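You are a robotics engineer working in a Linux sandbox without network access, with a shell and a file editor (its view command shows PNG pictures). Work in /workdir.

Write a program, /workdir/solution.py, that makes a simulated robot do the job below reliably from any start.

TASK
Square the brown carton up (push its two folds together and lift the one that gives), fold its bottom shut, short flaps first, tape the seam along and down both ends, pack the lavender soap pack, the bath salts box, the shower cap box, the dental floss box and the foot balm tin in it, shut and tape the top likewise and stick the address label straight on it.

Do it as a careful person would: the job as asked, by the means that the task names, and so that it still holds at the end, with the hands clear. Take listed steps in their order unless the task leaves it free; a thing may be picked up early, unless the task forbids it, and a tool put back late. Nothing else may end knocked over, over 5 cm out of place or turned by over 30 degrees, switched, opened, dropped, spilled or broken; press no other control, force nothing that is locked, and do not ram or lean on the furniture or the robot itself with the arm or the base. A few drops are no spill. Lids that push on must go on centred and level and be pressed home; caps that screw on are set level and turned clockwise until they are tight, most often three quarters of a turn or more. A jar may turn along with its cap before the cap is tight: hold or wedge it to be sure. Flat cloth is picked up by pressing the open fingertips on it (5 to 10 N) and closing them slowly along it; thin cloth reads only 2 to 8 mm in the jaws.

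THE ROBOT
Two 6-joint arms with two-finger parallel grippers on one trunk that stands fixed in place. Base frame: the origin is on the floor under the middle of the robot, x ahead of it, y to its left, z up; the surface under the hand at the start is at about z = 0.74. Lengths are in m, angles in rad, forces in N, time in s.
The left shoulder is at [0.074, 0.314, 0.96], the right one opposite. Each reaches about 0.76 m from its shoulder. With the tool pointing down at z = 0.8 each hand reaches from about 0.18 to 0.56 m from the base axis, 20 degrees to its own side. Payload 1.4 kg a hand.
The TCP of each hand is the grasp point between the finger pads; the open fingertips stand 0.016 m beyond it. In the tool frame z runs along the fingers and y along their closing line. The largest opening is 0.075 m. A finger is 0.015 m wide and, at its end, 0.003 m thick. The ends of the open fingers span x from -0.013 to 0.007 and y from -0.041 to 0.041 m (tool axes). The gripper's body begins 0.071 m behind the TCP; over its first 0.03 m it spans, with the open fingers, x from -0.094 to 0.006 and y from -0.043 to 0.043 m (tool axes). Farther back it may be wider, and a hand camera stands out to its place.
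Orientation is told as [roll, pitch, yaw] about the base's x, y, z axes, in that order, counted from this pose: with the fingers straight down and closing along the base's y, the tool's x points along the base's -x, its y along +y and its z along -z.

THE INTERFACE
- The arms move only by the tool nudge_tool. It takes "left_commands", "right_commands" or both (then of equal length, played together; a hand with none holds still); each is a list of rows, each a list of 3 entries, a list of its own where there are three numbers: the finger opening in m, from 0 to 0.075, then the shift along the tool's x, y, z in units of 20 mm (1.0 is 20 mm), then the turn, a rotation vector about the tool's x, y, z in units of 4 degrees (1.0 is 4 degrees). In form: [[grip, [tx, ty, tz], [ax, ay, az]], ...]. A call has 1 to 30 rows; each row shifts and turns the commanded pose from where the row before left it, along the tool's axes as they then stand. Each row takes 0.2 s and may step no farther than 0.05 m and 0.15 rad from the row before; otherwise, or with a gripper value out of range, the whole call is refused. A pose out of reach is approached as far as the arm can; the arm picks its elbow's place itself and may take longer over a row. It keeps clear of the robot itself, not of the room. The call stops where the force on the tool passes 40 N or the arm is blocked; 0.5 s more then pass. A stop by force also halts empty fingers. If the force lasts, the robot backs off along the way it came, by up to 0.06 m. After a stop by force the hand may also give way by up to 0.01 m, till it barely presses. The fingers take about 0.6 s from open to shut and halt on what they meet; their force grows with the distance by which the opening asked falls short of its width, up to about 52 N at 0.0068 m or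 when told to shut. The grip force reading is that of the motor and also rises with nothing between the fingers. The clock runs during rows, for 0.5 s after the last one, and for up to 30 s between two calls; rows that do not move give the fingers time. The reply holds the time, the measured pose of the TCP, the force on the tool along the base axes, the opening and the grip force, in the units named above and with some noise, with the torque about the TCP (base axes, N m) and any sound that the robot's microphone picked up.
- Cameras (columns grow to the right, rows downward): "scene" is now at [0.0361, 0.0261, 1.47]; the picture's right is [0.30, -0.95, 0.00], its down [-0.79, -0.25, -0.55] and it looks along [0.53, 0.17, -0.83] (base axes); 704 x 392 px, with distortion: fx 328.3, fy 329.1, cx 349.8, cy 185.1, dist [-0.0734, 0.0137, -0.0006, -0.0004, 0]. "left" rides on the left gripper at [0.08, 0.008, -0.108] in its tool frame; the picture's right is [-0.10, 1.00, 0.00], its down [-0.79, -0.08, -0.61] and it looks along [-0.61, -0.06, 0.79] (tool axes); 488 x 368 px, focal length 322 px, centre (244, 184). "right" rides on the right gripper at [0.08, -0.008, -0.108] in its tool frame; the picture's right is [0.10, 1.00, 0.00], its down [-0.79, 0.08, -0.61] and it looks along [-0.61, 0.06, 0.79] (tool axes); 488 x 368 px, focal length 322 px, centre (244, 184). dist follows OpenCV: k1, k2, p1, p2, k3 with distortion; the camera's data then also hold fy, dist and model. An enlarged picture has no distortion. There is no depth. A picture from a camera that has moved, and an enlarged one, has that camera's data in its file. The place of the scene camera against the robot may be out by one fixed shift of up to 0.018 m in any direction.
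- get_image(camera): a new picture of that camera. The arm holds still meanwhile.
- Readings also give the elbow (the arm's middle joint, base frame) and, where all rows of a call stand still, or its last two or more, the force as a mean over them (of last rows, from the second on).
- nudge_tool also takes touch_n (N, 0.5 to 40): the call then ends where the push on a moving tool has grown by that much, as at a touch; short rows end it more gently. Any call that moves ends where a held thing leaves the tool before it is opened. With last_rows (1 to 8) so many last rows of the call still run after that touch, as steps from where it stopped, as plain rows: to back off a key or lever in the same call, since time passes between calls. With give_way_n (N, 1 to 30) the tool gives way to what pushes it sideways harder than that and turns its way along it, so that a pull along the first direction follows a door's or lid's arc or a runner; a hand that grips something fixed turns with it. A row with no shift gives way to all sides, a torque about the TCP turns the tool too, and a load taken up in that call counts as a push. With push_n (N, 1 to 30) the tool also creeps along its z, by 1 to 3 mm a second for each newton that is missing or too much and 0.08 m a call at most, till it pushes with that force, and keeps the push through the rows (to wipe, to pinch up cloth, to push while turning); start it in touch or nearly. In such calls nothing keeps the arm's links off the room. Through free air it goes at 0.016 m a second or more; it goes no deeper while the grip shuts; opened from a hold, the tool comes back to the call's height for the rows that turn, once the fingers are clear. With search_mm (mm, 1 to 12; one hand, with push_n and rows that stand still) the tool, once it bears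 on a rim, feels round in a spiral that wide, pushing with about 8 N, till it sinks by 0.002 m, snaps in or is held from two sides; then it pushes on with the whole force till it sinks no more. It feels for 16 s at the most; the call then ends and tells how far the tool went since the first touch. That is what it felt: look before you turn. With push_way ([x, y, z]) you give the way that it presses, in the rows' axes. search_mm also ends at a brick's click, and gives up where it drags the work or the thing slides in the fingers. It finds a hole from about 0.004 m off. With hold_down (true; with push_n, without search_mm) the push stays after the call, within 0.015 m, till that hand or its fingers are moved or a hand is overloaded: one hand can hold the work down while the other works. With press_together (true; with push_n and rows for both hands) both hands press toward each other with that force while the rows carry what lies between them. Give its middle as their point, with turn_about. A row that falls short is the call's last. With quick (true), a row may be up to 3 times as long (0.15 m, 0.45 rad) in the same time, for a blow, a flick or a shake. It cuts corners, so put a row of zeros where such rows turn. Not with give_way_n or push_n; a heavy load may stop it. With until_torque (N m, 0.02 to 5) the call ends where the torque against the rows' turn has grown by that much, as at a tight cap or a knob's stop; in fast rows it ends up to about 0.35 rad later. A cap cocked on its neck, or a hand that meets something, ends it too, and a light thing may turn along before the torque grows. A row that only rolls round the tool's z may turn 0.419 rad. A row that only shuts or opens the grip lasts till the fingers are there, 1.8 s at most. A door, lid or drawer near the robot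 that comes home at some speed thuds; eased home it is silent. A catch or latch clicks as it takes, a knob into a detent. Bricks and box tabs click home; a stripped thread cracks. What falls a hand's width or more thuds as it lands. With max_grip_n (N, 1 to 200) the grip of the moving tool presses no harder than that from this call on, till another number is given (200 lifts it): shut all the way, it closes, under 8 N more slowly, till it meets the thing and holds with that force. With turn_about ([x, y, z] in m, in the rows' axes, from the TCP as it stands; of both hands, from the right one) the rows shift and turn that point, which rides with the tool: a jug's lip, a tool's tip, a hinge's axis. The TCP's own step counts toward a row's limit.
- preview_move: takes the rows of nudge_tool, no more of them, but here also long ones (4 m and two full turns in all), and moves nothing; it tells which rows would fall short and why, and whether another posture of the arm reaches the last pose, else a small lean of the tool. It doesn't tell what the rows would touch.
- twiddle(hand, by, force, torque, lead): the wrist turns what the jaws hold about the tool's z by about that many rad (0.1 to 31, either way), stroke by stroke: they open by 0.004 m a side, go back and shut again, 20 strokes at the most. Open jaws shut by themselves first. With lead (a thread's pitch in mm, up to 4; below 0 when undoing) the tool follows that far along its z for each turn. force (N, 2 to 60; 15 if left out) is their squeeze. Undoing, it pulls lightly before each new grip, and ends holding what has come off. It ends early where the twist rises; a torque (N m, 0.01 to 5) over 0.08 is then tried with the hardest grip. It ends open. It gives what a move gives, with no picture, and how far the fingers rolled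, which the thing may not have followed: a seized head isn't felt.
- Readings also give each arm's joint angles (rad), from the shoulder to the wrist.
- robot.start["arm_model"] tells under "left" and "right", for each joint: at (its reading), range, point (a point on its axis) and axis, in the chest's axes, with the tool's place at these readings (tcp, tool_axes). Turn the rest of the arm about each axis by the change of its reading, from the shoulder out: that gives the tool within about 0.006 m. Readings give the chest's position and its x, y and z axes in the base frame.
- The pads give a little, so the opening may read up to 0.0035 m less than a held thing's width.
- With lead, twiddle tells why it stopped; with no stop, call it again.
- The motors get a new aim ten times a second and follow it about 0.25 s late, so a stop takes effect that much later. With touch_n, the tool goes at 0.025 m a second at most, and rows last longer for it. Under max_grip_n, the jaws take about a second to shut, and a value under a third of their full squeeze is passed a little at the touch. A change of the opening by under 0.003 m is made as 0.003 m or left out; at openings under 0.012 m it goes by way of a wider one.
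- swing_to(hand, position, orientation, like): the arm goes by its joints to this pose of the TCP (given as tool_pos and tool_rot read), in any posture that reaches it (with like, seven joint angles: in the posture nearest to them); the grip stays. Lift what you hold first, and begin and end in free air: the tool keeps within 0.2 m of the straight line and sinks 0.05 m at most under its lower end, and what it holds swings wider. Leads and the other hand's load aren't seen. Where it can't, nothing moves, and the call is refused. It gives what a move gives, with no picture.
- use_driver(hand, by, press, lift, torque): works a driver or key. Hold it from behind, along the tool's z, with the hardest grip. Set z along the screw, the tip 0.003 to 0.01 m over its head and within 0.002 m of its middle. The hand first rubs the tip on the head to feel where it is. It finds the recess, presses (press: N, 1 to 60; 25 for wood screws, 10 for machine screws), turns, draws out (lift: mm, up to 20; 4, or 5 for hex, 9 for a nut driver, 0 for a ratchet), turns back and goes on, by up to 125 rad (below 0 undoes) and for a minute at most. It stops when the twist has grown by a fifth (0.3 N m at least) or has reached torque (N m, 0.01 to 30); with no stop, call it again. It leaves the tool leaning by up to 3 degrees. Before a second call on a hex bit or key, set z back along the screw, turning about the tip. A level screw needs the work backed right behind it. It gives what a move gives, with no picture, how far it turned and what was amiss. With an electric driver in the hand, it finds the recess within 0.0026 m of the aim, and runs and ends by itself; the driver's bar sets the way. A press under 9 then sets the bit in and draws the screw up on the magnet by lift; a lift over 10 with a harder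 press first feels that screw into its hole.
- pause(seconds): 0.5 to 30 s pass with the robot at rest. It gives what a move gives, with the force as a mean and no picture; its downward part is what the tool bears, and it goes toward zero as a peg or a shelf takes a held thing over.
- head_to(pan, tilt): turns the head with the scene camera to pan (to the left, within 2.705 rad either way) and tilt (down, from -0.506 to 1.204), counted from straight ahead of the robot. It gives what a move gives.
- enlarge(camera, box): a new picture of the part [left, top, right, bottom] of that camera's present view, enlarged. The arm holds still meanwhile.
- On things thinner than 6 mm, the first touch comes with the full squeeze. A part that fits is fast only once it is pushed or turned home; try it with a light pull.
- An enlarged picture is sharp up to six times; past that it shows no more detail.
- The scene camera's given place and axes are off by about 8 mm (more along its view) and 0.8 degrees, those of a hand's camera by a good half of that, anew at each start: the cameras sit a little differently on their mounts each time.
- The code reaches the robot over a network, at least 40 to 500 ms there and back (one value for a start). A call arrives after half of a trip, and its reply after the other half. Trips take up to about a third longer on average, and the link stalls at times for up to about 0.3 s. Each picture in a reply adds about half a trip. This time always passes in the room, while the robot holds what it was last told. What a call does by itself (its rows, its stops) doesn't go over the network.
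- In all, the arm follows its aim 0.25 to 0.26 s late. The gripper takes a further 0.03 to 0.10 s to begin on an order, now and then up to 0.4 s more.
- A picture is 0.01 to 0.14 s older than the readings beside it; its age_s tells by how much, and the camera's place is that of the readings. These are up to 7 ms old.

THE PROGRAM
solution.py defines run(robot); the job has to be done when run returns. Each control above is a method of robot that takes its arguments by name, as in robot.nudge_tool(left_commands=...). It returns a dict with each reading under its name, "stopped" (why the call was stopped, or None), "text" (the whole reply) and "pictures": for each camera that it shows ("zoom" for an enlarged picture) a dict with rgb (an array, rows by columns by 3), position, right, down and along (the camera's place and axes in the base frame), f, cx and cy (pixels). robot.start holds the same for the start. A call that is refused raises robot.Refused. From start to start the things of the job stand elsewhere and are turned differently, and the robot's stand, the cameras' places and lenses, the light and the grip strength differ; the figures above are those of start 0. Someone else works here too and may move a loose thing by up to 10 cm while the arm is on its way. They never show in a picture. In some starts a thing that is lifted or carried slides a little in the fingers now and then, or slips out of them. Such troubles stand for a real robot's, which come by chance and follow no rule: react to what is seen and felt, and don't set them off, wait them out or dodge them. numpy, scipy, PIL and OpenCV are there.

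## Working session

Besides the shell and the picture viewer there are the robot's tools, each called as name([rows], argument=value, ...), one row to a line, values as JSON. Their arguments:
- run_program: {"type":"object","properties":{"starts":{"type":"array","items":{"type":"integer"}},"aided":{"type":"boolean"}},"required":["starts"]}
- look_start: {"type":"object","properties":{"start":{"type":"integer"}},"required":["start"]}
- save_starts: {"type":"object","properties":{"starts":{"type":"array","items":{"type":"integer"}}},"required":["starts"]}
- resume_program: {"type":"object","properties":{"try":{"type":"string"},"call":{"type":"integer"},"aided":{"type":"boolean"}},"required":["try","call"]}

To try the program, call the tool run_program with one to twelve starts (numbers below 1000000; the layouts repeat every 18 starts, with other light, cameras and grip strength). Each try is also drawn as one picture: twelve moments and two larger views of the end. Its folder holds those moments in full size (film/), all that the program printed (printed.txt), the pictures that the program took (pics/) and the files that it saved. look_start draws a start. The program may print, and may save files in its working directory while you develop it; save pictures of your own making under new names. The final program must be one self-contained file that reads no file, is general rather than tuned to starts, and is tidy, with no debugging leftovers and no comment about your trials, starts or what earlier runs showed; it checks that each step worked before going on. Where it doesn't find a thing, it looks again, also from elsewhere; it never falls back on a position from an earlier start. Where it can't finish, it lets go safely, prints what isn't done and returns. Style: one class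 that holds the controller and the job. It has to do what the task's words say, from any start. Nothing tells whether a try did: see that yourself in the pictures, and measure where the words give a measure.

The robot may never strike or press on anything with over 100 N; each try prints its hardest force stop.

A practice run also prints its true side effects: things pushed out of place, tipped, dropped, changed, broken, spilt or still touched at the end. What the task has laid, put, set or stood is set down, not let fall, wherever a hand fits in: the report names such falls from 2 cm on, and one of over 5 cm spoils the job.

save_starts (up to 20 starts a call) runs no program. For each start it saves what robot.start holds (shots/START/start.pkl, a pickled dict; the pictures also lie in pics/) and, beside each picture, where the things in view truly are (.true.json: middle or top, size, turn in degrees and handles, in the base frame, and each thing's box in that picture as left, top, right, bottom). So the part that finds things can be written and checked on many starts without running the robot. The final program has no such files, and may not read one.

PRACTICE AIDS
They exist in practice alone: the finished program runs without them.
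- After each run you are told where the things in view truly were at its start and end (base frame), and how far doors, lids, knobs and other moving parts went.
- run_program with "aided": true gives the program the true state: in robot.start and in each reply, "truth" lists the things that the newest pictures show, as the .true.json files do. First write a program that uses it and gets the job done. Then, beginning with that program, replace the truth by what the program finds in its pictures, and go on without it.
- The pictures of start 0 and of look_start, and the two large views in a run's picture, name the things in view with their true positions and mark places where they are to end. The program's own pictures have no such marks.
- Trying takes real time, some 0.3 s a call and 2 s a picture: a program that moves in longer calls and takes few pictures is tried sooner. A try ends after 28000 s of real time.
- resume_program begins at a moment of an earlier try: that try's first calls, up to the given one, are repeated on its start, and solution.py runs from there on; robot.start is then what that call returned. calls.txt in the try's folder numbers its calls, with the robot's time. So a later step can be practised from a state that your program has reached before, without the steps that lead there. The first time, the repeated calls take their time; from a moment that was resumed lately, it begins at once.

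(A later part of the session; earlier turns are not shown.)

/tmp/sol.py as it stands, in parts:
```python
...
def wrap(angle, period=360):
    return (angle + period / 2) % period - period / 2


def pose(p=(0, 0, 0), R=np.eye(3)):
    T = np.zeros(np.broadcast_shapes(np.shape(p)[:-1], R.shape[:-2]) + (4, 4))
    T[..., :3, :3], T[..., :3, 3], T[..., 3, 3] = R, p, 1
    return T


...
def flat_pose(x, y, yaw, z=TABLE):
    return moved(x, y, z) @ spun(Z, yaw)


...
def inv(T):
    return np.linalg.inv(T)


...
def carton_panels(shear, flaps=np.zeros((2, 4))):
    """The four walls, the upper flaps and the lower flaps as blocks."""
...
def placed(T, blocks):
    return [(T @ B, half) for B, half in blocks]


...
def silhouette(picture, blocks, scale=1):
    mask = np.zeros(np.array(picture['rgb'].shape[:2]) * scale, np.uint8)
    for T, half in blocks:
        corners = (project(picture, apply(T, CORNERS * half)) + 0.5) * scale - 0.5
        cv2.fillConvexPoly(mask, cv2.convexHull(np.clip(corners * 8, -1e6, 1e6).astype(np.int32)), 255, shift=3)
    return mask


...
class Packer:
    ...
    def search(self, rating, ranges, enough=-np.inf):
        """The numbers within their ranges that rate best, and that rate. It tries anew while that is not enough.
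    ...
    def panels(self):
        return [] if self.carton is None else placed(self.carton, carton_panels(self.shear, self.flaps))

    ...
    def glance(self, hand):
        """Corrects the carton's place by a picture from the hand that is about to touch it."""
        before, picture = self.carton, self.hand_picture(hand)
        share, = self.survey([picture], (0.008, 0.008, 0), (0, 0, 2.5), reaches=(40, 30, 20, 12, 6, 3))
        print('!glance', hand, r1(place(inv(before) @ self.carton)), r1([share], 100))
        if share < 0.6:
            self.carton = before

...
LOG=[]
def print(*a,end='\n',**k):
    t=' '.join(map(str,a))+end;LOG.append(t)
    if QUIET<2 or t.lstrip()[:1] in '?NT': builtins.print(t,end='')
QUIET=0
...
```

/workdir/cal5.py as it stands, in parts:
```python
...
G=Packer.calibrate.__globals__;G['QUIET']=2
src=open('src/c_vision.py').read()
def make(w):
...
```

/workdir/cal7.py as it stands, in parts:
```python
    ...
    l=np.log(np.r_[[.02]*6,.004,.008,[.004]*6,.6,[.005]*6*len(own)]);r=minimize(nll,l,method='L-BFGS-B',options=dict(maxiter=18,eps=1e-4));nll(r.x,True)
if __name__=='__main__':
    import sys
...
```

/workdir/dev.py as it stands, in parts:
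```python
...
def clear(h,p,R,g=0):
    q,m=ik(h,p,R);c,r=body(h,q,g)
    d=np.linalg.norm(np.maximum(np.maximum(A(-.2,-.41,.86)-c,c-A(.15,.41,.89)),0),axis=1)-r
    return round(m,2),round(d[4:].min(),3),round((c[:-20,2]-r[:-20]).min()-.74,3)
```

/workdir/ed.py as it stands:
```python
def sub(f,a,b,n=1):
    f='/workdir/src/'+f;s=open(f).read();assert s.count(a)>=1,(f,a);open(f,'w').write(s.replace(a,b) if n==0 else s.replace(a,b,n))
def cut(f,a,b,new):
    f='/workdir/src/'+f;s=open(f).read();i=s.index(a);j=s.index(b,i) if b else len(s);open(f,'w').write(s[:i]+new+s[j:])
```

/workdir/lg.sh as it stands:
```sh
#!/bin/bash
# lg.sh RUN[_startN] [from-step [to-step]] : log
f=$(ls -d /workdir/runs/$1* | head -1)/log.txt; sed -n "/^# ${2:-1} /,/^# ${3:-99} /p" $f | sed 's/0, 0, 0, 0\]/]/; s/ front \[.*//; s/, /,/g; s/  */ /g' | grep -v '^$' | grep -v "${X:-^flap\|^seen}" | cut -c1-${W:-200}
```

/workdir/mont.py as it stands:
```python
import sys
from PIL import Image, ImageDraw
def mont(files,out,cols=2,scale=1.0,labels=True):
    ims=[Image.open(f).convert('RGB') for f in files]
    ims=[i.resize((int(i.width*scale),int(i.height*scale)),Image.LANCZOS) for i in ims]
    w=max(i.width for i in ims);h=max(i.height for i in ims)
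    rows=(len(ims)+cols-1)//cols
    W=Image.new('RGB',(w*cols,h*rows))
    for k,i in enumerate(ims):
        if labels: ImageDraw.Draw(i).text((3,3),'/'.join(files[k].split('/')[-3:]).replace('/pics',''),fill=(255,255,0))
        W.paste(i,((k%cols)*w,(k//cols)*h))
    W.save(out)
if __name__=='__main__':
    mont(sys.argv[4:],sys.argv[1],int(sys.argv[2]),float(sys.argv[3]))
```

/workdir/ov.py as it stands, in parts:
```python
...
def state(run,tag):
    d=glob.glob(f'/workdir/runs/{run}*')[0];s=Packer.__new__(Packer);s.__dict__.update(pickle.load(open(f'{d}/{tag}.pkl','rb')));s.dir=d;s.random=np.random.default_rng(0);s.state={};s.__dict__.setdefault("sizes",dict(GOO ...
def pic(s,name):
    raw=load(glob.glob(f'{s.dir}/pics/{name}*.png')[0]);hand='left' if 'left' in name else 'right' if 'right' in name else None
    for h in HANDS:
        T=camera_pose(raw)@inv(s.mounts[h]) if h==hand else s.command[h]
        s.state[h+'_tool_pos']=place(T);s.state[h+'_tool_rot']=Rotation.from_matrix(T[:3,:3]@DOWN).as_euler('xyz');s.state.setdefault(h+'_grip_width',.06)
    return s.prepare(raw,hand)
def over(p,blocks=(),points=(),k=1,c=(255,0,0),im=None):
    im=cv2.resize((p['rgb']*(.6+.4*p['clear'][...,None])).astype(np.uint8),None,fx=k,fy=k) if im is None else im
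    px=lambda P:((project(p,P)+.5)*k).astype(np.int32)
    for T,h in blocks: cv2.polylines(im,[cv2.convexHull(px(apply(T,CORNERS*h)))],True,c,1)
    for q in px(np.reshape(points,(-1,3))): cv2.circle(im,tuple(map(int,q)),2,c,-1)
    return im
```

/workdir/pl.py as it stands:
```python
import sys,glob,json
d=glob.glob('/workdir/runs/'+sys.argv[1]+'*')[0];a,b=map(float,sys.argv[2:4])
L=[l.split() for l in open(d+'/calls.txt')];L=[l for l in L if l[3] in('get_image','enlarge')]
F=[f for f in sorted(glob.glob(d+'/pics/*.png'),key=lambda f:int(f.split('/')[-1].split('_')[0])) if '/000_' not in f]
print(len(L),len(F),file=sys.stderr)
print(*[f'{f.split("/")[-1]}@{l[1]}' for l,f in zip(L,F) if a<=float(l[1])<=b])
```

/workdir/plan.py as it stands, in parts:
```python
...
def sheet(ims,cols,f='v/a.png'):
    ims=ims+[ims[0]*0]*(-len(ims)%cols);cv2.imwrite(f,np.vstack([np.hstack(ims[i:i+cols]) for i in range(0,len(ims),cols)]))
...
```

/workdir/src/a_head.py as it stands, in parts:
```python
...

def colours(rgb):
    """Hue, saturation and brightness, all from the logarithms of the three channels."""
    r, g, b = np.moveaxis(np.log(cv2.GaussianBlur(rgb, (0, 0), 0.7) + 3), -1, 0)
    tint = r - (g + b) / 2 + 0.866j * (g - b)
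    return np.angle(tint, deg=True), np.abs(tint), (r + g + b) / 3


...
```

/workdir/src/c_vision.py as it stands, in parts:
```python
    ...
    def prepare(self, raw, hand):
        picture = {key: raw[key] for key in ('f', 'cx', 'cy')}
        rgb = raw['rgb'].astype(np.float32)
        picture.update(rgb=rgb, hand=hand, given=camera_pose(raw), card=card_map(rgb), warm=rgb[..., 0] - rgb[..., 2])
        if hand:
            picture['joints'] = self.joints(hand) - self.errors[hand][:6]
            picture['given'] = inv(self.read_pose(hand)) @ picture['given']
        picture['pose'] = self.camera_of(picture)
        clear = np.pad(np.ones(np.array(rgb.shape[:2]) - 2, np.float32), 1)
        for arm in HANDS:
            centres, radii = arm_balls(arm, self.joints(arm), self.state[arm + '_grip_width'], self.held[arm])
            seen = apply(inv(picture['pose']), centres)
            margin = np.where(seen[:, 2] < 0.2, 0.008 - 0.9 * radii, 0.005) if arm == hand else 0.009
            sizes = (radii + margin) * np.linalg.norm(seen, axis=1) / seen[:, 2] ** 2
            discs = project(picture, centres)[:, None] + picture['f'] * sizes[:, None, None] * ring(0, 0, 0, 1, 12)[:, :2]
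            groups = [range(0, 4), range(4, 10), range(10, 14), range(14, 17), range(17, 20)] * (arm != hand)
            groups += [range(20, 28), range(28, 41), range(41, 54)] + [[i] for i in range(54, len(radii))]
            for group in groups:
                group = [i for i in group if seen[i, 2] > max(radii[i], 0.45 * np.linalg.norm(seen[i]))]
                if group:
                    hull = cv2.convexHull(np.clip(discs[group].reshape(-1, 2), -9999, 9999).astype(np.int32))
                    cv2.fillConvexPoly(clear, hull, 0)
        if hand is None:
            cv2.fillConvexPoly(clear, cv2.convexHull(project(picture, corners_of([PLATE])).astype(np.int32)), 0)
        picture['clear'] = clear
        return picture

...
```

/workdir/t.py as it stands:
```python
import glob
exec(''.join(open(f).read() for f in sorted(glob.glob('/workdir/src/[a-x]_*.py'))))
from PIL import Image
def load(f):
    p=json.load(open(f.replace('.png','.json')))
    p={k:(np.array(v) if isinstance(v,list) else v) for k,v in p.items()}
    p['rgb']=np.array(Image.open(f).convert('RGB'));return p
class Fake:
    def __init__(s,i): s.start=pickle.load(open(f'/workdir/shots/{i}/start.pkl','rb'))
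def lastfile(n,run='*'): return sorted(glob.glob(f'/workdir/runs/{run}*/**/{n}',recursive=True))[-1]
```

```bash
cd /workdir && W=200 X='^\[ ' ./lg.sh 099_start8 14 17 | grep -v MOVED | head -34; python3 pl.py 099_start8 1175 1260; cat /tmp/dryall.out
```

```text
# 14 folding the front flap of the top t=1025 cpu=112
!here [ 0.024 0.146 63. 73.515] [-19]
!there [ 0.503 -0.043 -199.244 0.085 -0.37 -25.752 76.217] [3]
!drag 1 [8] right 0 [ 0. 1. 50.29] [503,-43,-199] [0]
!survey [436,-59,792] [-99,92] [-3,84,1,84,90,90,90,90] [96]
!glance right [-3,5,0] [96]
flap l[-442,-264,207]F[0,0,-1]w60.5 r[2,-81,99]F[0,0,0]w2.4 C[358,-45,792]y81t90 LTF=81.2 RTF=83.9 
!survey [501,-40,792] [162,92] [2,84,-1,84,90,90,90,90] [99]
seen l[386,-356,208]F[0,0,-1]w60.5 r[120,441,207]F[0,0,-2]w23.4 C[525,41,792]y-18t90 
!here [ 0.085 -0.79 -23.87 76.623] [5]
!survey [504,-37,792] [162,92] [2,84,-1,84,90,90,90,90] [98]
!glance right [-2,-4,0] [98]
flap l[387,-354,208]F[0,0,-1]w60.5 r[87,-78,95]F[0,0,-1]w2.4 C[525,41,792]y-18t90 FTF=-3.4 LTF=81.1 RTF=83.9 
flap l[387,-354,208]F[0,0,-1]w60.5 r[89,-26,59]F[3,4,9]w2.4 C[527,40,792]y-18t90 FTF=76.3 
!survey [500,-41,792] [162,92] [41,84,-1,84,90,90,90,90] [96]
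seen l[384,-358,208]F[0,0,-1]w60.5 r[119,438,208]F[0,0,-1]w23.4 C[527,40,792]y-18t90 
# 15 folding the back flap of the top t=1088 cpu=120
!here [-0.085 -0.843 63. 75.278] [-5]
!there [ 0.5 -0.027 69.521 0.085 0.342 63. 77.432] [0]
!drag 1 [8] left 0 [ 0. 1. 37.57] [500,-27,70] [0]
!survey [502,-40,792] [161,92] [41,84,-1,84,90,90,90,90] [90]
!glance left [-2,-2,0] [90]
flap l[2,-46,86]F[0,0,-1]w2.4 r[118,441,209]F[0,0,0]w23.4 C[527,40,792]y-18t90 FTF=40.6 LTF=85.7 RTF=86.3 
!survey [494,-24,792] [70,90] [40,84,-2,84,90,90,90,90] [100]
seen l[331,384,208]F[0,0,0]w23.4 r[-456,92,209]F[0,0,1]w23.4 C[569,-42,792]y-109t90 RTF=86.2 
!here [ 0.085 0.81 63. 77.213] [0]
!there [ 0.503 -0.045 -103.009 -0.085 0.891 -26. 76.075] [1]
!survey [497,-24,792] [70,90] [40,84,-2,84,90,90,90,90] [50]
!glance right [1,-3,0] [50]
flap l[330,384,208]F[0,0,-1]w23.4 r[-86,78,99]F[1,0,-1]w2.4 C[568,-43,792]y-110t90 FTF=39.7 LTF=85.6 RTF=86.2 
flap l[330,385,207]F[0,0,-1]w23.4 r[-87,-3,99]F[-4,-5,8]w3.2 BTF=50.9 C[590,-50,795]y-112t75 FTF=39.9 RTF=86.8 
!survey [499,-23,792] [71,90] [40,84,42,84,90,90,90,90] [95]
seen l[333,385,207]F[0,0,-1]w23.4 r[-457,104,208]F[0,0,0]w23.4 C[575,-41,792]y-109t90 RTF=86.2 
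# 16 taping the top t=1148 cpu=131
617_zoom.png@1179.1 619_right.png@1185.3 624_left.png@1194.5 627_zoom.png@1199.6 628_left.png@1199.8 663_zoom.png@1246.0144 144
```

```bash
cd /workdir && P=runs/099_start8/pics; python3 mont.py v/a.png 2 1.3 $P/624_left.png $P/628_left.png $P/617_zoom.png $P/627_zoom.png; cat /tmp/dryall.txt
```

```text
(no output)
```

View /workdir/v/a.png

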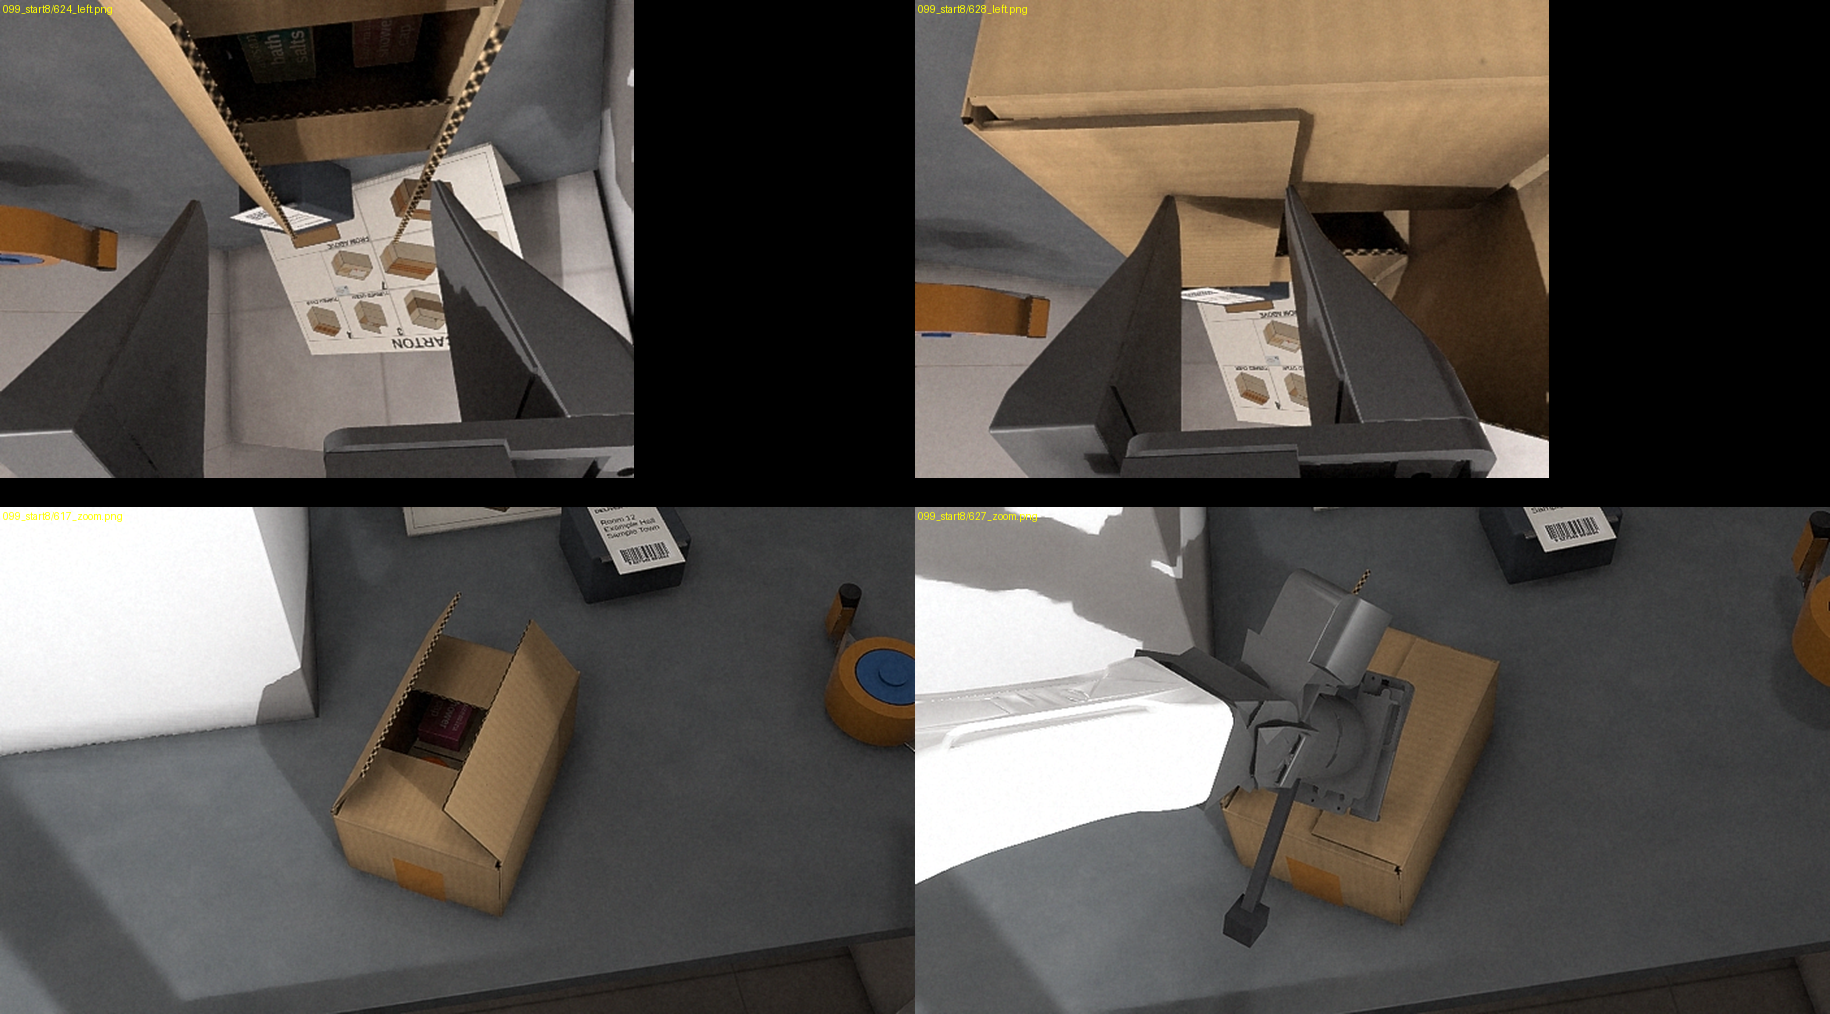

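```bash
cd /workdir && cat ov.py pv.py pl.py; grep -h '^!cal' runs/099_start8/log.txt; for i in 2 4 5 7 8 12 13 14; do echo $i $(grep '^!glance' runs/099_start$i/log.txt | sed 's/!glance //; s/, 0\]/]/; s/, /,/g; s/ight//; s/eft//; s/ //g'); done; cat /tmp/dryall.txt | cut -c1-300
```

```text
from pv import *
def state(run,tag):
    d=glob.glob(f'/workdir/runs/{run}*')[0];s=Packer.__new__(Packer);s.__dict__.update(pickle.load(open(f'{d}/{tag}.pkl','rb')));s.dir=d;s.random=np.random.default_rng(0);s.state={};s.__dict__.setdefault("sizes",dict(GOODS));s.__dict__.setdefault("homes",{"gun":s.__dict__.get("gun_home")});return s
def pic(s,name):
    raw=load(glob.glob(f'{s.dir}/pics/{name}*.png')[0]);hand='left' if 'left' in name else 'right' if 'right' in name else None
    for h in HANDS:
        T=camera_pose(raw)@inv(s.mounts[h]) if h==hand else s.command[h]
        s.state[h+'_tool_pos']=place(T);s.state[h+'_tool_rot']=Rotation.from_matrix(T[:3,:3]@DOWN).as_euler('xyz');s.state.setdefault(h+'_grip_width',.06)
    return s.prepare(raw,hand)
def over(p,blocks=(),points=(),k=1,c=(255,0,0),im=None):
    im=cv2.resize((p['rgb']*(.6+.4*p['clear'][...,None])).astype(np.uint8),None,fx=k,fy=k) if im is None else im
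    px=lambda P:((project(p,P)+.5)*k).astype(np.int32)
    for T,h in blocks: cv2.polylines(im,[cv2.convexHull(px(apply(T,CORNERS*h)))],True,c,1)
    for q in px(np.reshape(points,(-1,3))): cv2.circle(im,tuple(map(int,q)),2,c,-1)
    return im
from t import *
def truth(i,cam='scene'):
    t=json.load(open(glob.glob(f'/workdir/shots/{i}/pics/*{cam}.true.json')[0]))
    if isinstance(t,dict): t=[v for v in t.values() if isinstance(v,list)][0]
    return {x['name']:x for x in t}
def first(i):
    s=Packer(Fake(i));raw=dict(s.state['pictures']['scene'])
    K=np.array([[raw['f'],0,raw['cx']-.5],[0,raw['fy'],raw['cy']-.5],[0,0,1]]);N=K.copy();N[1,1]=raw['f']
    raw['rgb']=cv2.undistort(raw['rgb'],K,np.array(raw['dist']),None,N)
    return s,s.prepare(raw,None)
def sheet(tiles,cols,f='/workdir/v/a.png'):
    h=max(t.shape[0] for t in tiles);w=max(t.shape[1] for t in tiles)
    tiles=[np.pad(t,((0,h-t.shape[0]),(0,w-t.shape[1]),(0,0))) for t in tiles];tiles+=[tiles[0]*0]*(-len(tiles)%cols)
    Image.fromarray(np.vstack([np.hstack(tiles[k:k+cols]) for k in range(0,len(tiles),cols)]).astype(np.uint8)).save(f)
import sys,glob,json
d=glob.glob('/workdir/runs/'+sys.argv[1]+'*')[0];a,b=map(float,sys.argv[2:4])
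L=[l.split() for l in open(d+'/calls.txt')];L=[l for l in L if l[3] in('get_image','enlarge')]
F=[f for f in sorted(glob.glob(d+'/pics/*.png'),key=lambda f:int(f.split('/')[-1].split('_')[0])) if '/000_' not in f]
print(len(L),len(F),file=sys.stderr)
print(*[f'{f.split("/")[-1]}@{l[1]}' for l,f in zip(L,F) if a<=float(l[1])<=b])
!cal [99, 95, 97, 94, 102, 101, 99, 99, 101, 97, 95, 99, 99] [521, -113] 6.3 [-19, -7, 10, -1, -12, -8, 10, 4, 1, -13, -18, -52, 2, -1, 8, -3, -6, 1, -8, 6, 2, 23, 32, -25, -1, -1, 1, 2, 8, 4]
2 l[-2,0][62] r[0,-5][27] l[1,-5][12] l[0,0][0] l[0,0][28] r[-2,6][80] l[0,2][25] l[-3,-3][67] l[2,-2][72] l[0,3][48] l[0,2][97] r[3,1][62] r[9,11][33] l[0,0][0] l[2,7][80] r[-2,2][82] l[-1,0][78] l[2,0][77] l[0,0][61]
4 l[-2,-3][93] r[6,-2][79] l[2,-3][79] l[-1,-7][74] l[-7,-6][66] l[-3,-4][92] r[1,0][87] l[0,0][78] r[3,0][64] r[0,-4][73] r[2,1][83] r[-2,1][76] r[-3,4][93] r[-2,-3][93] r[0,-5][22] l[2,-3][65] l[2,-3][88]
5 l[3,-1][81] l[-1,-1][92] r[1,3][24] l[4,1][84] l[3,-3][99] l[-2,-5][55] l[3,-3][89] r[-5,3][77] l[0,2][65] r[3,4][72] l[2,2][71] l[1,0][82] r[-5,0][62] r[4,-4][97] l[-1,0][81] r[2,7][87] l[-1,2][63] l[-6,3][48] l[-1,2][94]
7 l[1,-1][79] r[-2,0][49] l[-2,-2][84] l[-1,-4][93] l[-2,-3][55] l[-1,-1][74] l[-2,-2][82] r[0,5][89] l[0,-1][55] r[0,-1][59] l[-4,-1][62] l[8,6][52] r[0,3][84] r[1,-1][94] l[-4,0][82] r[1,-2][74] l[-1,0][53] l[-2,0][101]
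8 r[0,1][65] l[-1,5][80] l[-1,5][69] l[-8,5][60] r[3,4][51] r[2,7][41] r[3,5][39] r[-3,2][73] l[-3,-3][94] r[0,2][96] l[0,-1,-4][45] r[-1,-4][84] r[-4,-16][83] l[4,-2][77] r[8,3][61] r[-3,5][96] r[-2,-4][98] l[-2,-2][90] r[1,-3][50] r[6,14][57] l[2,2][51] l[-4,2][64] l[1,7][4] l[7,6][11]
12 r[-1,1][67] l[2,3][72] l[5,3][75] l[7,6][53] r[10,2][56] r[3,4][29] r[12,0][49] l[-1,-2][83] r[0,3][81] l[0,0,-1][58] r[-1,0][61] l[3,2][73] r[-1,18][68] l[-1,2][92] l[-3,1][59] l[1,-1][81] l[-17,-2][74] l[-1,-2][50] r[1,-2][75] r[6,-1][66] l[-14,-1][70] r[8,-2][59]
13 r[-8,4][75] r[6,-1][59] l[0,-4][84] l[0,-3][103] l[6,-8][49] l[-2,-2][88] r[0,0][77] l[0,2,1][86] r[0,3][73] l[-2,-21][50] l[0,3][94] r[-4,-1][70] r[-5,0][68] l[1,4][95] r[3,0][57] r[3,-1][89] r[-2,0][75] l[8,4][81] l[3,-1][64] l[4,1][99]
14 l[-2,-4][75] l[-5,-3][92] r[0,-4][68] l[3,-1][71] l[1,-4][67] l[-1,-4][83] l[-6,-3][96] r[0,1][98] l[0,4,-1][85] r[2,-6][74] r[2,-1][91] r[-2,14][43] r[0,4][97] l[1,-1][97] l[-6,-1][66] r[2,-2][55] l[8,4][54] l[-5,-2][76] l[-2,-4][41] l[0,-2][86]
```

```bash
cd /workdir && cat t.py | head -30; cat > gl1.py <<'EOF'
from ov import *
import re
def nums(t): return [float(x) for x in re.findall(r'-?\d+\.?\d*',t)]
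out=[]
for i in (2,4,5,7,8,11,12,13,14):
    run=f'099_start{i}';d=f'/workdir/runs/{run}'
    F=[f.split('/')[-1] for f in sorted(glob.glob(d+'/pics/*.png'),key=lambda f:int(f.split('/')[-1].split('_')[0])) if '/000_' not in f and('left' in f or 'right' in f)]
    L=open(d+'/log.txt').read().split('\n');k=0;step=0;last=None;prev=None
    for n,l in enumerate(L):
        if l.startswith('# '): step=int(l.split()[1])
        if '!cal' in l: k+=len(nums(l.split('!cal')[1].split(']')[0]))-2
        if '!survey' in l:
            prev=last;last=nums(l.split('!survey')[1])
            if len(last)==18: k+=1
        if re.search(r'found \w+ [lr] ',l) or '?still' in l or '!in left' in l or re.search(r'shut l\[',l) and step!=17: k+=1
        if '!glance' in l:
            h=l.split('!glance')[1].split()[0];g=nums(l.split('!glance')[1])
            if k>=len(F) or h not in F[k]: print(i,step,'mismatch',h,F[k:k+1]);break
            tr=next((x for x in L[n:n+8] if ' C[' in x),'')
            out.append(dict(run=run,step=step,file=F[k],res=last,prev=prev,shift=g,truth=tr.partition('w')[2],next=next((x for x in L[n+1:n+9] if x[:4] in('flap','shut')),'')[:4]));k+=1
    print(i,k,len(F))
pickle.dump(out,open('/tmp/gl.pkl','wb'));print(len(out))
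EOF
python3 gl1.py; cat /tmp/dryall.txt | cut -c1-300
```

```text
import glob
exec(''.join(open(f).read() for f in sorted(glob.glob('/workdir/src/[a-x]_*.py'))))
from PIL import Image
def load(f):
    p=json.load(open(f.replace('.png','.json')))
    p={k:(np.array(v) if isinstance(v,list) else v) for k,v in p.items()}
    p['rgb']=np.array(Image.open(f).convert('RGB'));return p
class Fake:
    def __init__(s,i): s.start=pickle.load(open(f'/workdir/shots/{i}/start.pkl','rb'))
def lastfile(n,run='*'): return sorted(glob.glob(f'/workdir/runs/{run}*/**/{n}',recursive=True))[-1]
2 4 mismatch right ['136_left.png']
2 14 50
4 4 mismatch right ['122_left.png']
4 14 42
5 45 45
7 43 43
8 3 mismatch right ['130_left.png']
8 13 53
11 48 48
12 43 43
13 47 47
14 4 mismatch right ['159_left.png']
14 15 49
94
```

```bash
cd /workdir && ls runs/099_start4/pics | grep 'left.png\|right.png' | sort -n | head -22 | tr '\n' ' '; grep -n '!cal\|found.* [lr] \|still\|glance\|^tilt\|^# ' runs/099_start4/log.txt | cut -c1-110 | head -18; ps aux | grep dry.py | head; cat /tmp/dryall.txt | cut -c1-300
```

```text
000_left.png 000_right.png 015_left.png 017_left.png 019_left.png 022_left.png 024_left.png 026_left.png 032_right.png 034_right.png 037_right.png 040_right.png 042_right.png 045_right.png 056_right.png 101_left.png 122_left.png 158_right.png 173_left.png 186_left.png 201_left.png 213_right.png 2:# 0 finding the things t=0 cpu=0
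5:!cal [100, 96, 96, 99, 97, 97, 96, 98, 80, 100, 99, 55, 100] [491, -213] -111.1 [-5, 3, -1, -4, 1, -9, 1, 12
15:# 1 laying the tape gun ready t=69 cpu=5
18:found gun r [593, -549, 10] [-15, -5, 3] 38
21:# 2 squaring the carton up t=90 cpu=5
33:tilt l[25,1,165]F[0,0,0]w45.0 r[99,42,84]F[0,0,-1]w2.5 BBF=-50.5 C[474,-62,852]y-149t60 
41:# 3 folding the short flaps of the bottom t=175 cpu=9
46:!glance left [-2, -3, 0] [93]
62:# 4 folding the front flap of the bottom t=252 cpu=17
65:!glance right [6, -2, 0] [79]
72:# 5 folding the back flap of the bottom t=284 cpu=18
77:!glance left [2, -3, 0] [79]
84:!glance left [-1, -7, 0] [74]
91:# 6 taping the bottom t=350 cpu=30
96:!glance left [-7, -6, 0] [66]
101:found gun r [471, -577, 24] [-11, -5, -1] 31
103:!glance left [-3, -4, 0] [92]
113:# 7 turning the carton over t=525 cpu=45
agent    16554  0.0  0.0   3528  2384 ?        S    04:11   0:00 xargs -P2 -n1 python3 dry.py -q
agent    16786  0.0  0.0   4320  2656 ?        S    04:13   0:00 grep dry.py
2 calls 463 cpu 108 drags 11 gaps 0 
10 calls 454 cpu 113 drags 11 gaps 0 
```

```bash
cd /workdir && sed -i "s/if '!cal' in l: k+=.*/if '!cal' in l: k+=12/" gl1.py && python3 gl1.py && cat > gl2.py <<'EOF'
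from ov import *
G=pickle.load(open('/tmp/gl.pkl','rb'));QUIET=2
def setup(g):
    s=state(g['run'],'s%d'%g['step']);p=pic(s,g['file'][:-4]);r=g['res']
    s.shear=r[4];s.flaps=np.array(r[5:13]).reshape(2,4)
    after=flat_pose(r[0]/1e3,r[1]/1e3,r[3],r[2]/1e3);s.carton=after@inv(pose(np.array(g['shift'][:3])/1e3))
    if g['prev'] and abs(wrap(g['prev'][3]-r[3]))<8: s.carton=flat_pose(*s.carton[:2,3],g['prev'][3],r[2]/1e3)
    return s,p,after
if __name__=='__main__':
    T=[]
    for g in [g for g in G if g['step']!=7 and g['shift'][3]<56][int(sys.argv[1]):][:12]:
        s,p,after=setup(g);im=over(p,s.panels());im=over(p,placed(after,carton_panels(s.shear,s.flaps)),c=(0,255,0),im=im)
        cv2.putText(im,f"{g['run'][9:]} {g['step']} {g['file']} {g['shift']}",(4,14),0,.5,(255,255,0));T.append(im)
    sheet(T,4)
EOF
python3 gl2.py 0
```

```text
2 50 50
4 42 42
5 45 45
7 43 43
8 53 53
11 48 48
12 43 43
13 47 47
14 49 49
170
```

View /workdir/v/a.png

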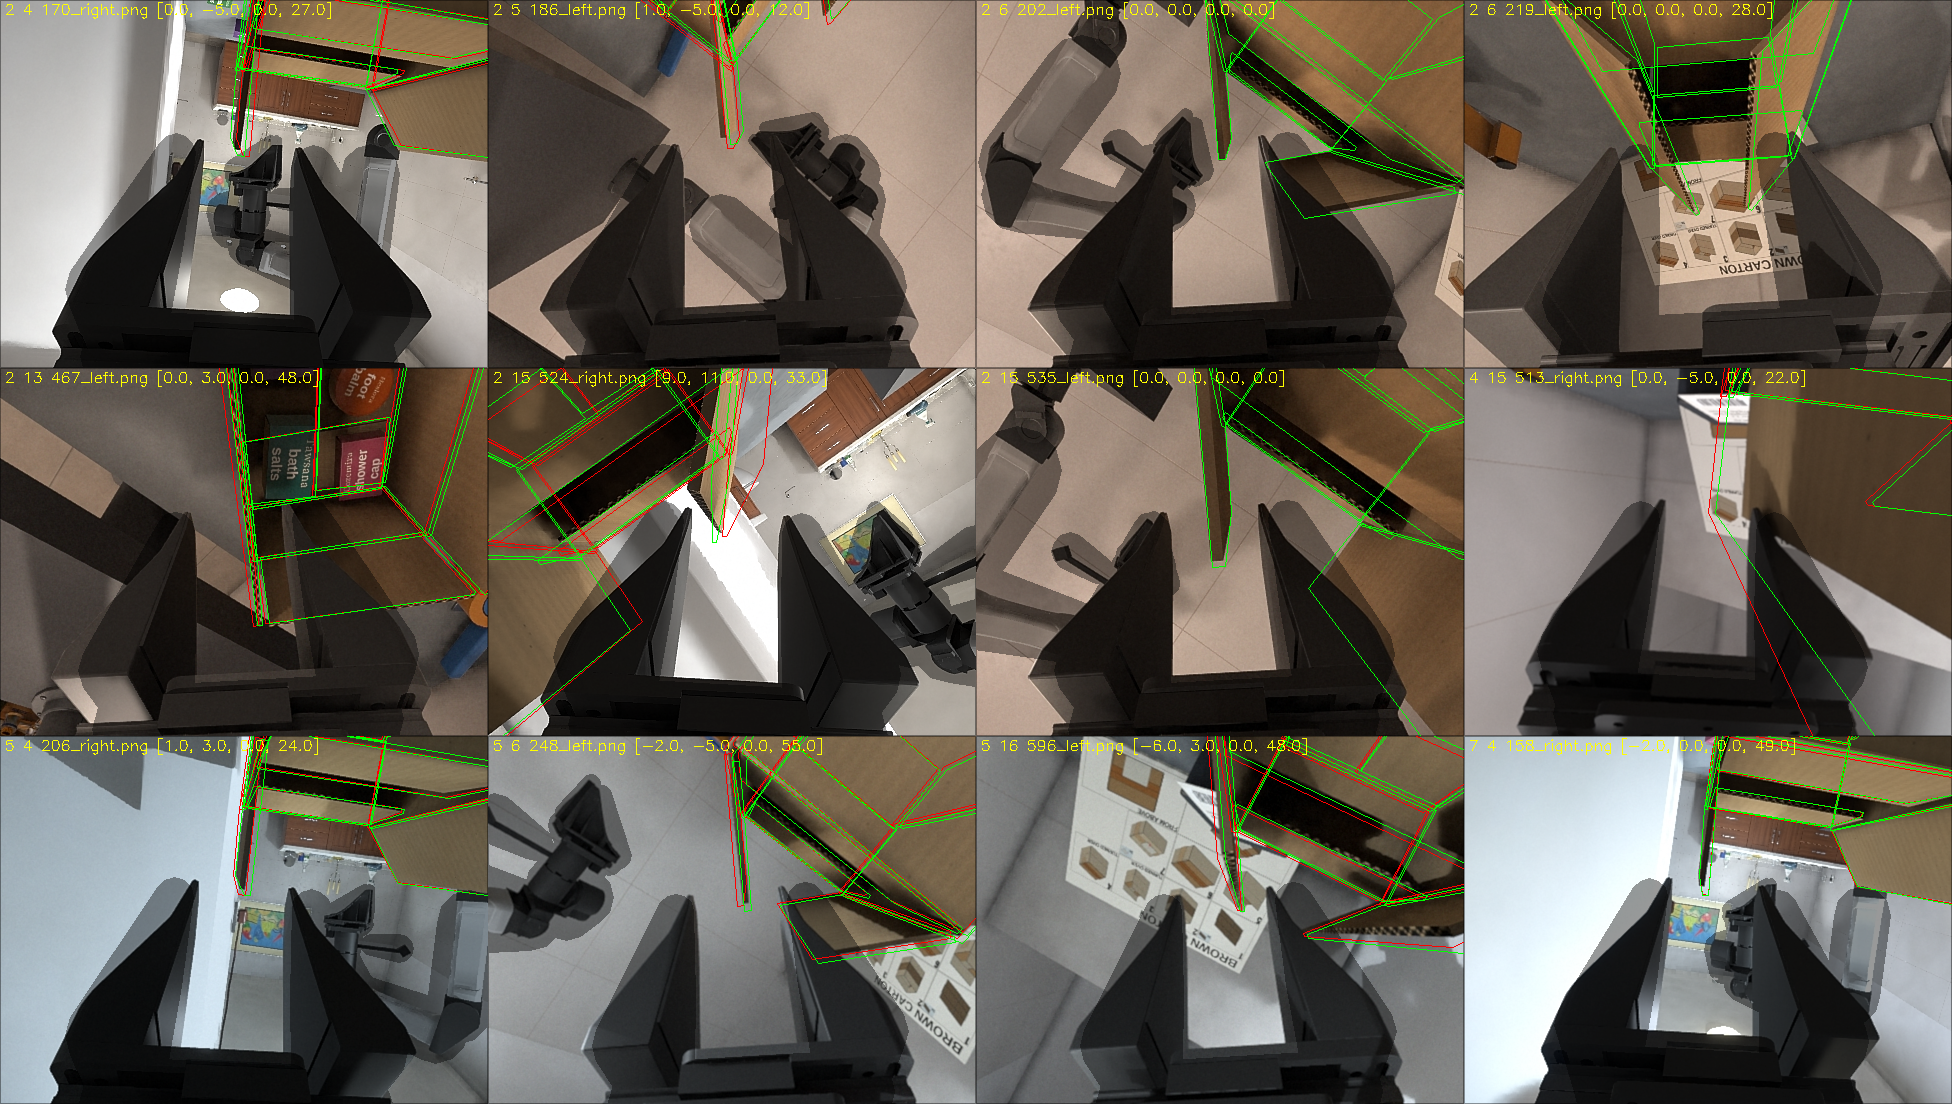

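```bash
cd /workdir && cat > gl3.py <<'EOF'
from ov import *
for run in sorted(glob.glob('runs/099_*'))+sorted(glob.glob('runs/098_*')):
    run=run[5:]
    try: s=state(run,'s1')
    except Exception: continue
    F=[f.split('/')[-1] for f in sorted(glob.glob(s.dir+'/pics/*.png'),key=lambda f:int(f.split('/')[-1].split('_')[0])) if '/000_' not in f]
    o=[]
    for cam in('zoom','left','right'):
        C=[];T=[]
        for f in [f for f in F if cam in f][(1 if cam=='zoom' else 0):][:(2 if cam=='zoom' else 6)]:
            p=pic(s,f[:-4]);m=silhouette(p,s.panels())>0
            a=(cv2.erode(m.astype(np.uint8),np.ones((9,9)))>0)&(p['clear']>0);b=(cv2.dilate(m.astype(np.uint8),np.ones((41,41)))>0)&~(cv2.dilate(m.astype(np.uint8),np.ones((11,11)))>0)&(p['clear']>0)
            if a.sum()>100: C.append(np.median(p['rgb'][a],0));T.append(np.median(p['rgb'][b],0))
        C=np.log(np.array(C));T=np.log(np.array(T))
        f=lambda C:f'{np.median(C[:,0]-C[:,1])*100:4.0f}{np.median(C[:,2]-C[:,1])*100:4.0f} ±{np.std(C[:,0]-C[:,2])*100:2.0f} L{np.exp(np.median(C[:,1])):4.0f}'
        o.append(f(C)+' /'+f(T))
    print(run[4:].ljust(8),' | '.join(o))
EOF
python3 gl3.py; cat /tmp/dryall.txt | cut -c1-300
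```

```text
start11    23 -36 ± 0 L  97 /  -3   1 ± 1 L  74 |   21 -35 ± 1 L 131 /  -3   1 ± 1 L 100 |   20 -37 ± 1 L 124 /  -3  -1 ± 0 L  95
start12    23 -35 ± 1 L  80 /  -2   1 ± 0 L  65 |   23 -35 ± 1 L 104 /  -3   2 ± 1 L  85 |   22 -33 ± 0 L 115 /  -3   3 ± 1 L  96
start13    24 -37 ± 1 L  63 /  -3   2 ± 1 L  51 |   20 -33 ± 1 L 112 /  -5   3 ± 1 L  88 |   27 -36 ± 0 L 116 /   2   1 ± 1 L  98
start14    21 -36 ± 0 L  71 /  -3   1 ± 1 L  59 |   20 -33 ± 1 L 110 /  -4   2 ± 1 L  75 |   20 -35 ± 1 L  94 /  -5   1 ± 1 L  77
start15    21 -35 ± 0 L 120 /  -4   2 ± 0 L  97 |   20 -35 ± 1 L 127 /   0   1 ± 2 L  99 |   11 -30 ± 0 L 151 / -11   6 ± 7 L 123
start2     24 -36 ± 0 L  92 /  -1   0 ± 0 L  76 |   32 -44 ± 2 L 116 /   8  -8 ± 1 L  93 |   22 -36 ± 1 L 124 /  -2   0 ± 2 L  98
start4     24 -34 ± 0 L  86 /  -2   3 ± 0 L  70 |   23 -28 ± 0 L 123 /  -2   8 ± 1 L 100 |   24 -33 ± 1 L 117 /  -1   4 ± 1 L  92
start5     21 -36 ± 0 L  91 /  -4   1 ± 0 L  68 |   16 -31 ± 1 L 127 /  -7   3 ± 3 L  96 |   11 -30 ± 1 L 128 / -13   6 ± 5 L  95
start7     20 -32 ± 0 L 114 /  -5   3 ± 0 L  93 |   14 -30 ± 1 L 142 / -10   5 ± 1 L 113 |   15 -31 ± 1 L 152 /  -8   4 ± 1 L 127
start8     25 -35 ± 1 L  90 /  -1   1 ± 1 L  73 |   24 -35 ± 1 L 132 /   1   1 ± 1 L  99 |   23 -34 ± 1 L 139 /   1   2 ± 0 L 107
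start9     22 -31 ± 0 L 117 /  -3   5 ± 1 L  96 |   12 -26 ± 1 L 116 / -14  10 ± 1 L  97 |   17 -29 ± 1 L 107 /  -9   7 ± 0 L  84
start0     26 -35 ± 0 L  90 /   1   1 ± 0 L  73 |   18 -31 ± 1 L 121 /  -8   5 ± 1 L  96 |   21 -32 ± 1 L 113 /  -4   5 ± 0 L  95
start1     24 -40 ± 1 L  63 /  -2   0 ± 0 L  52 |   23 -36 ± 0 L  98 /  -2   1 ± 1 L  86 |   19 -35 ± 1 L 113 /  -6   1 ± 1 L  92
start3     23 -35 ± 1 L  75 /  -2   3 ± 0 L  59 |   22 -32 ± 0 L 119 /  -1   3 ± 3 L  90 |   23 -35 ± 1 L 118 /  -1   1 ± 4 L  93
2 calls 463 cpu 108 drags 11 gaps 0 
10 calls 454 cpu 113 drags 11 gaps 0 
```

```bash
cd /workdir && python3 - <<'EOF'
from ed import *
sub('src/a_head.py','def colours(rgb):','''def balanced(rgb):
    """A picture without its camera's colour cast."""
    some = rgb[::3, ::3]
    tints = np.log(some + 3.0) - np.log(some + 3.0).mean(-1, keepdims=True)
    grey = (np.abs(tints).max(-1) < 0.16) & (some.max(-1) < 250) & (some.min(-1) > 20)
    return (rgb / np.exp(np.median(np.vstack([tints[grey], np.zeros((200, 3))]), 0))).astype(np.float32)


def colours(rgb):''')
sub('src/c_vision.py',"rgb = raw['rgb'].astype(np.float32)","rgb = balanced(raw['rgb'])")
EOF
sed -i "s/(p\['rgb'\]\*(.6+.4\*p\['clear'\]\[...,None\]))/(p['rgb'].clip(0,255)*(.6+.4*p['clear'][...,None]))/" ov.py
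cat > gl4.py <<'EOF'
from gl2 import *
import t as tt;tt.QUIET=2
R=[]
for g in G:
    if g['step']==7: continue
    s,p,after=setup(g);before=s.carton;b=s.panels();s.hand_picture=lambda h:p
    tt.LOG.clear();s.glance(p['hand']);l=tt.LOG[-1];sh=int(l.split('[')[-1].split(']')[0])
    im=over(p,b);im=over(p,s.panels(),c=(0,255,0),im=im);cv2.putText(im,f"{g['run'][9:]} {g['step']} {g['file'][:5]} {l[13:-1]}",(4,14),0,.5,(255,255,0))
    R.append((sh,g['shift'][3],im,g['next']))
a=np.array([r[:2] for r in R]);builtins.print(len(R),'old',np.percentile(a[:,1],[3,10,25,50]),(a[:,1]<60).sum(),'new',np.percentile(a[:,0],[3,10,25,50]),(a[:,0]<60).sum())
R.sort(key=lambda r:r[0]);sheet([r[2] for r in R if len(sys.argv)<2 or r[3]==sys.argv[1]][:12],4)
EOF
python3 gl4.py; cat /tmp/dryall.txt | cut -c1-300
```

```text
152 old [17.3 41.2 58.5 72. ] 42 new [12.53 43.2  58.75 73.  ] 42
2 calls 463 cpu 108 drags 11 gaps 0 
10 calls 454 cpu 113 drags 11 gaps 0 
11 calls 443 cpu 96 drags 9 gaps 2 
9 calls 439 cpu 99 drags 9 gaps 2 Traceback (most recent call last):
  File "<stdin>", line 2, in <module>
  File "/workdir/ed.py", line 2, in sub
    f='/workdir/src/'+f;s=open(f).read();assert s.count(a)>=1,(f,a);open(f,'w').write(s.replace(a,b) if n==0 else s.replace(a,b,n))
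                          ~~~~^^^
FileNotFoundError: [Errno 2] No such file or directory: '/workdir/src/src/a_head.py'
```

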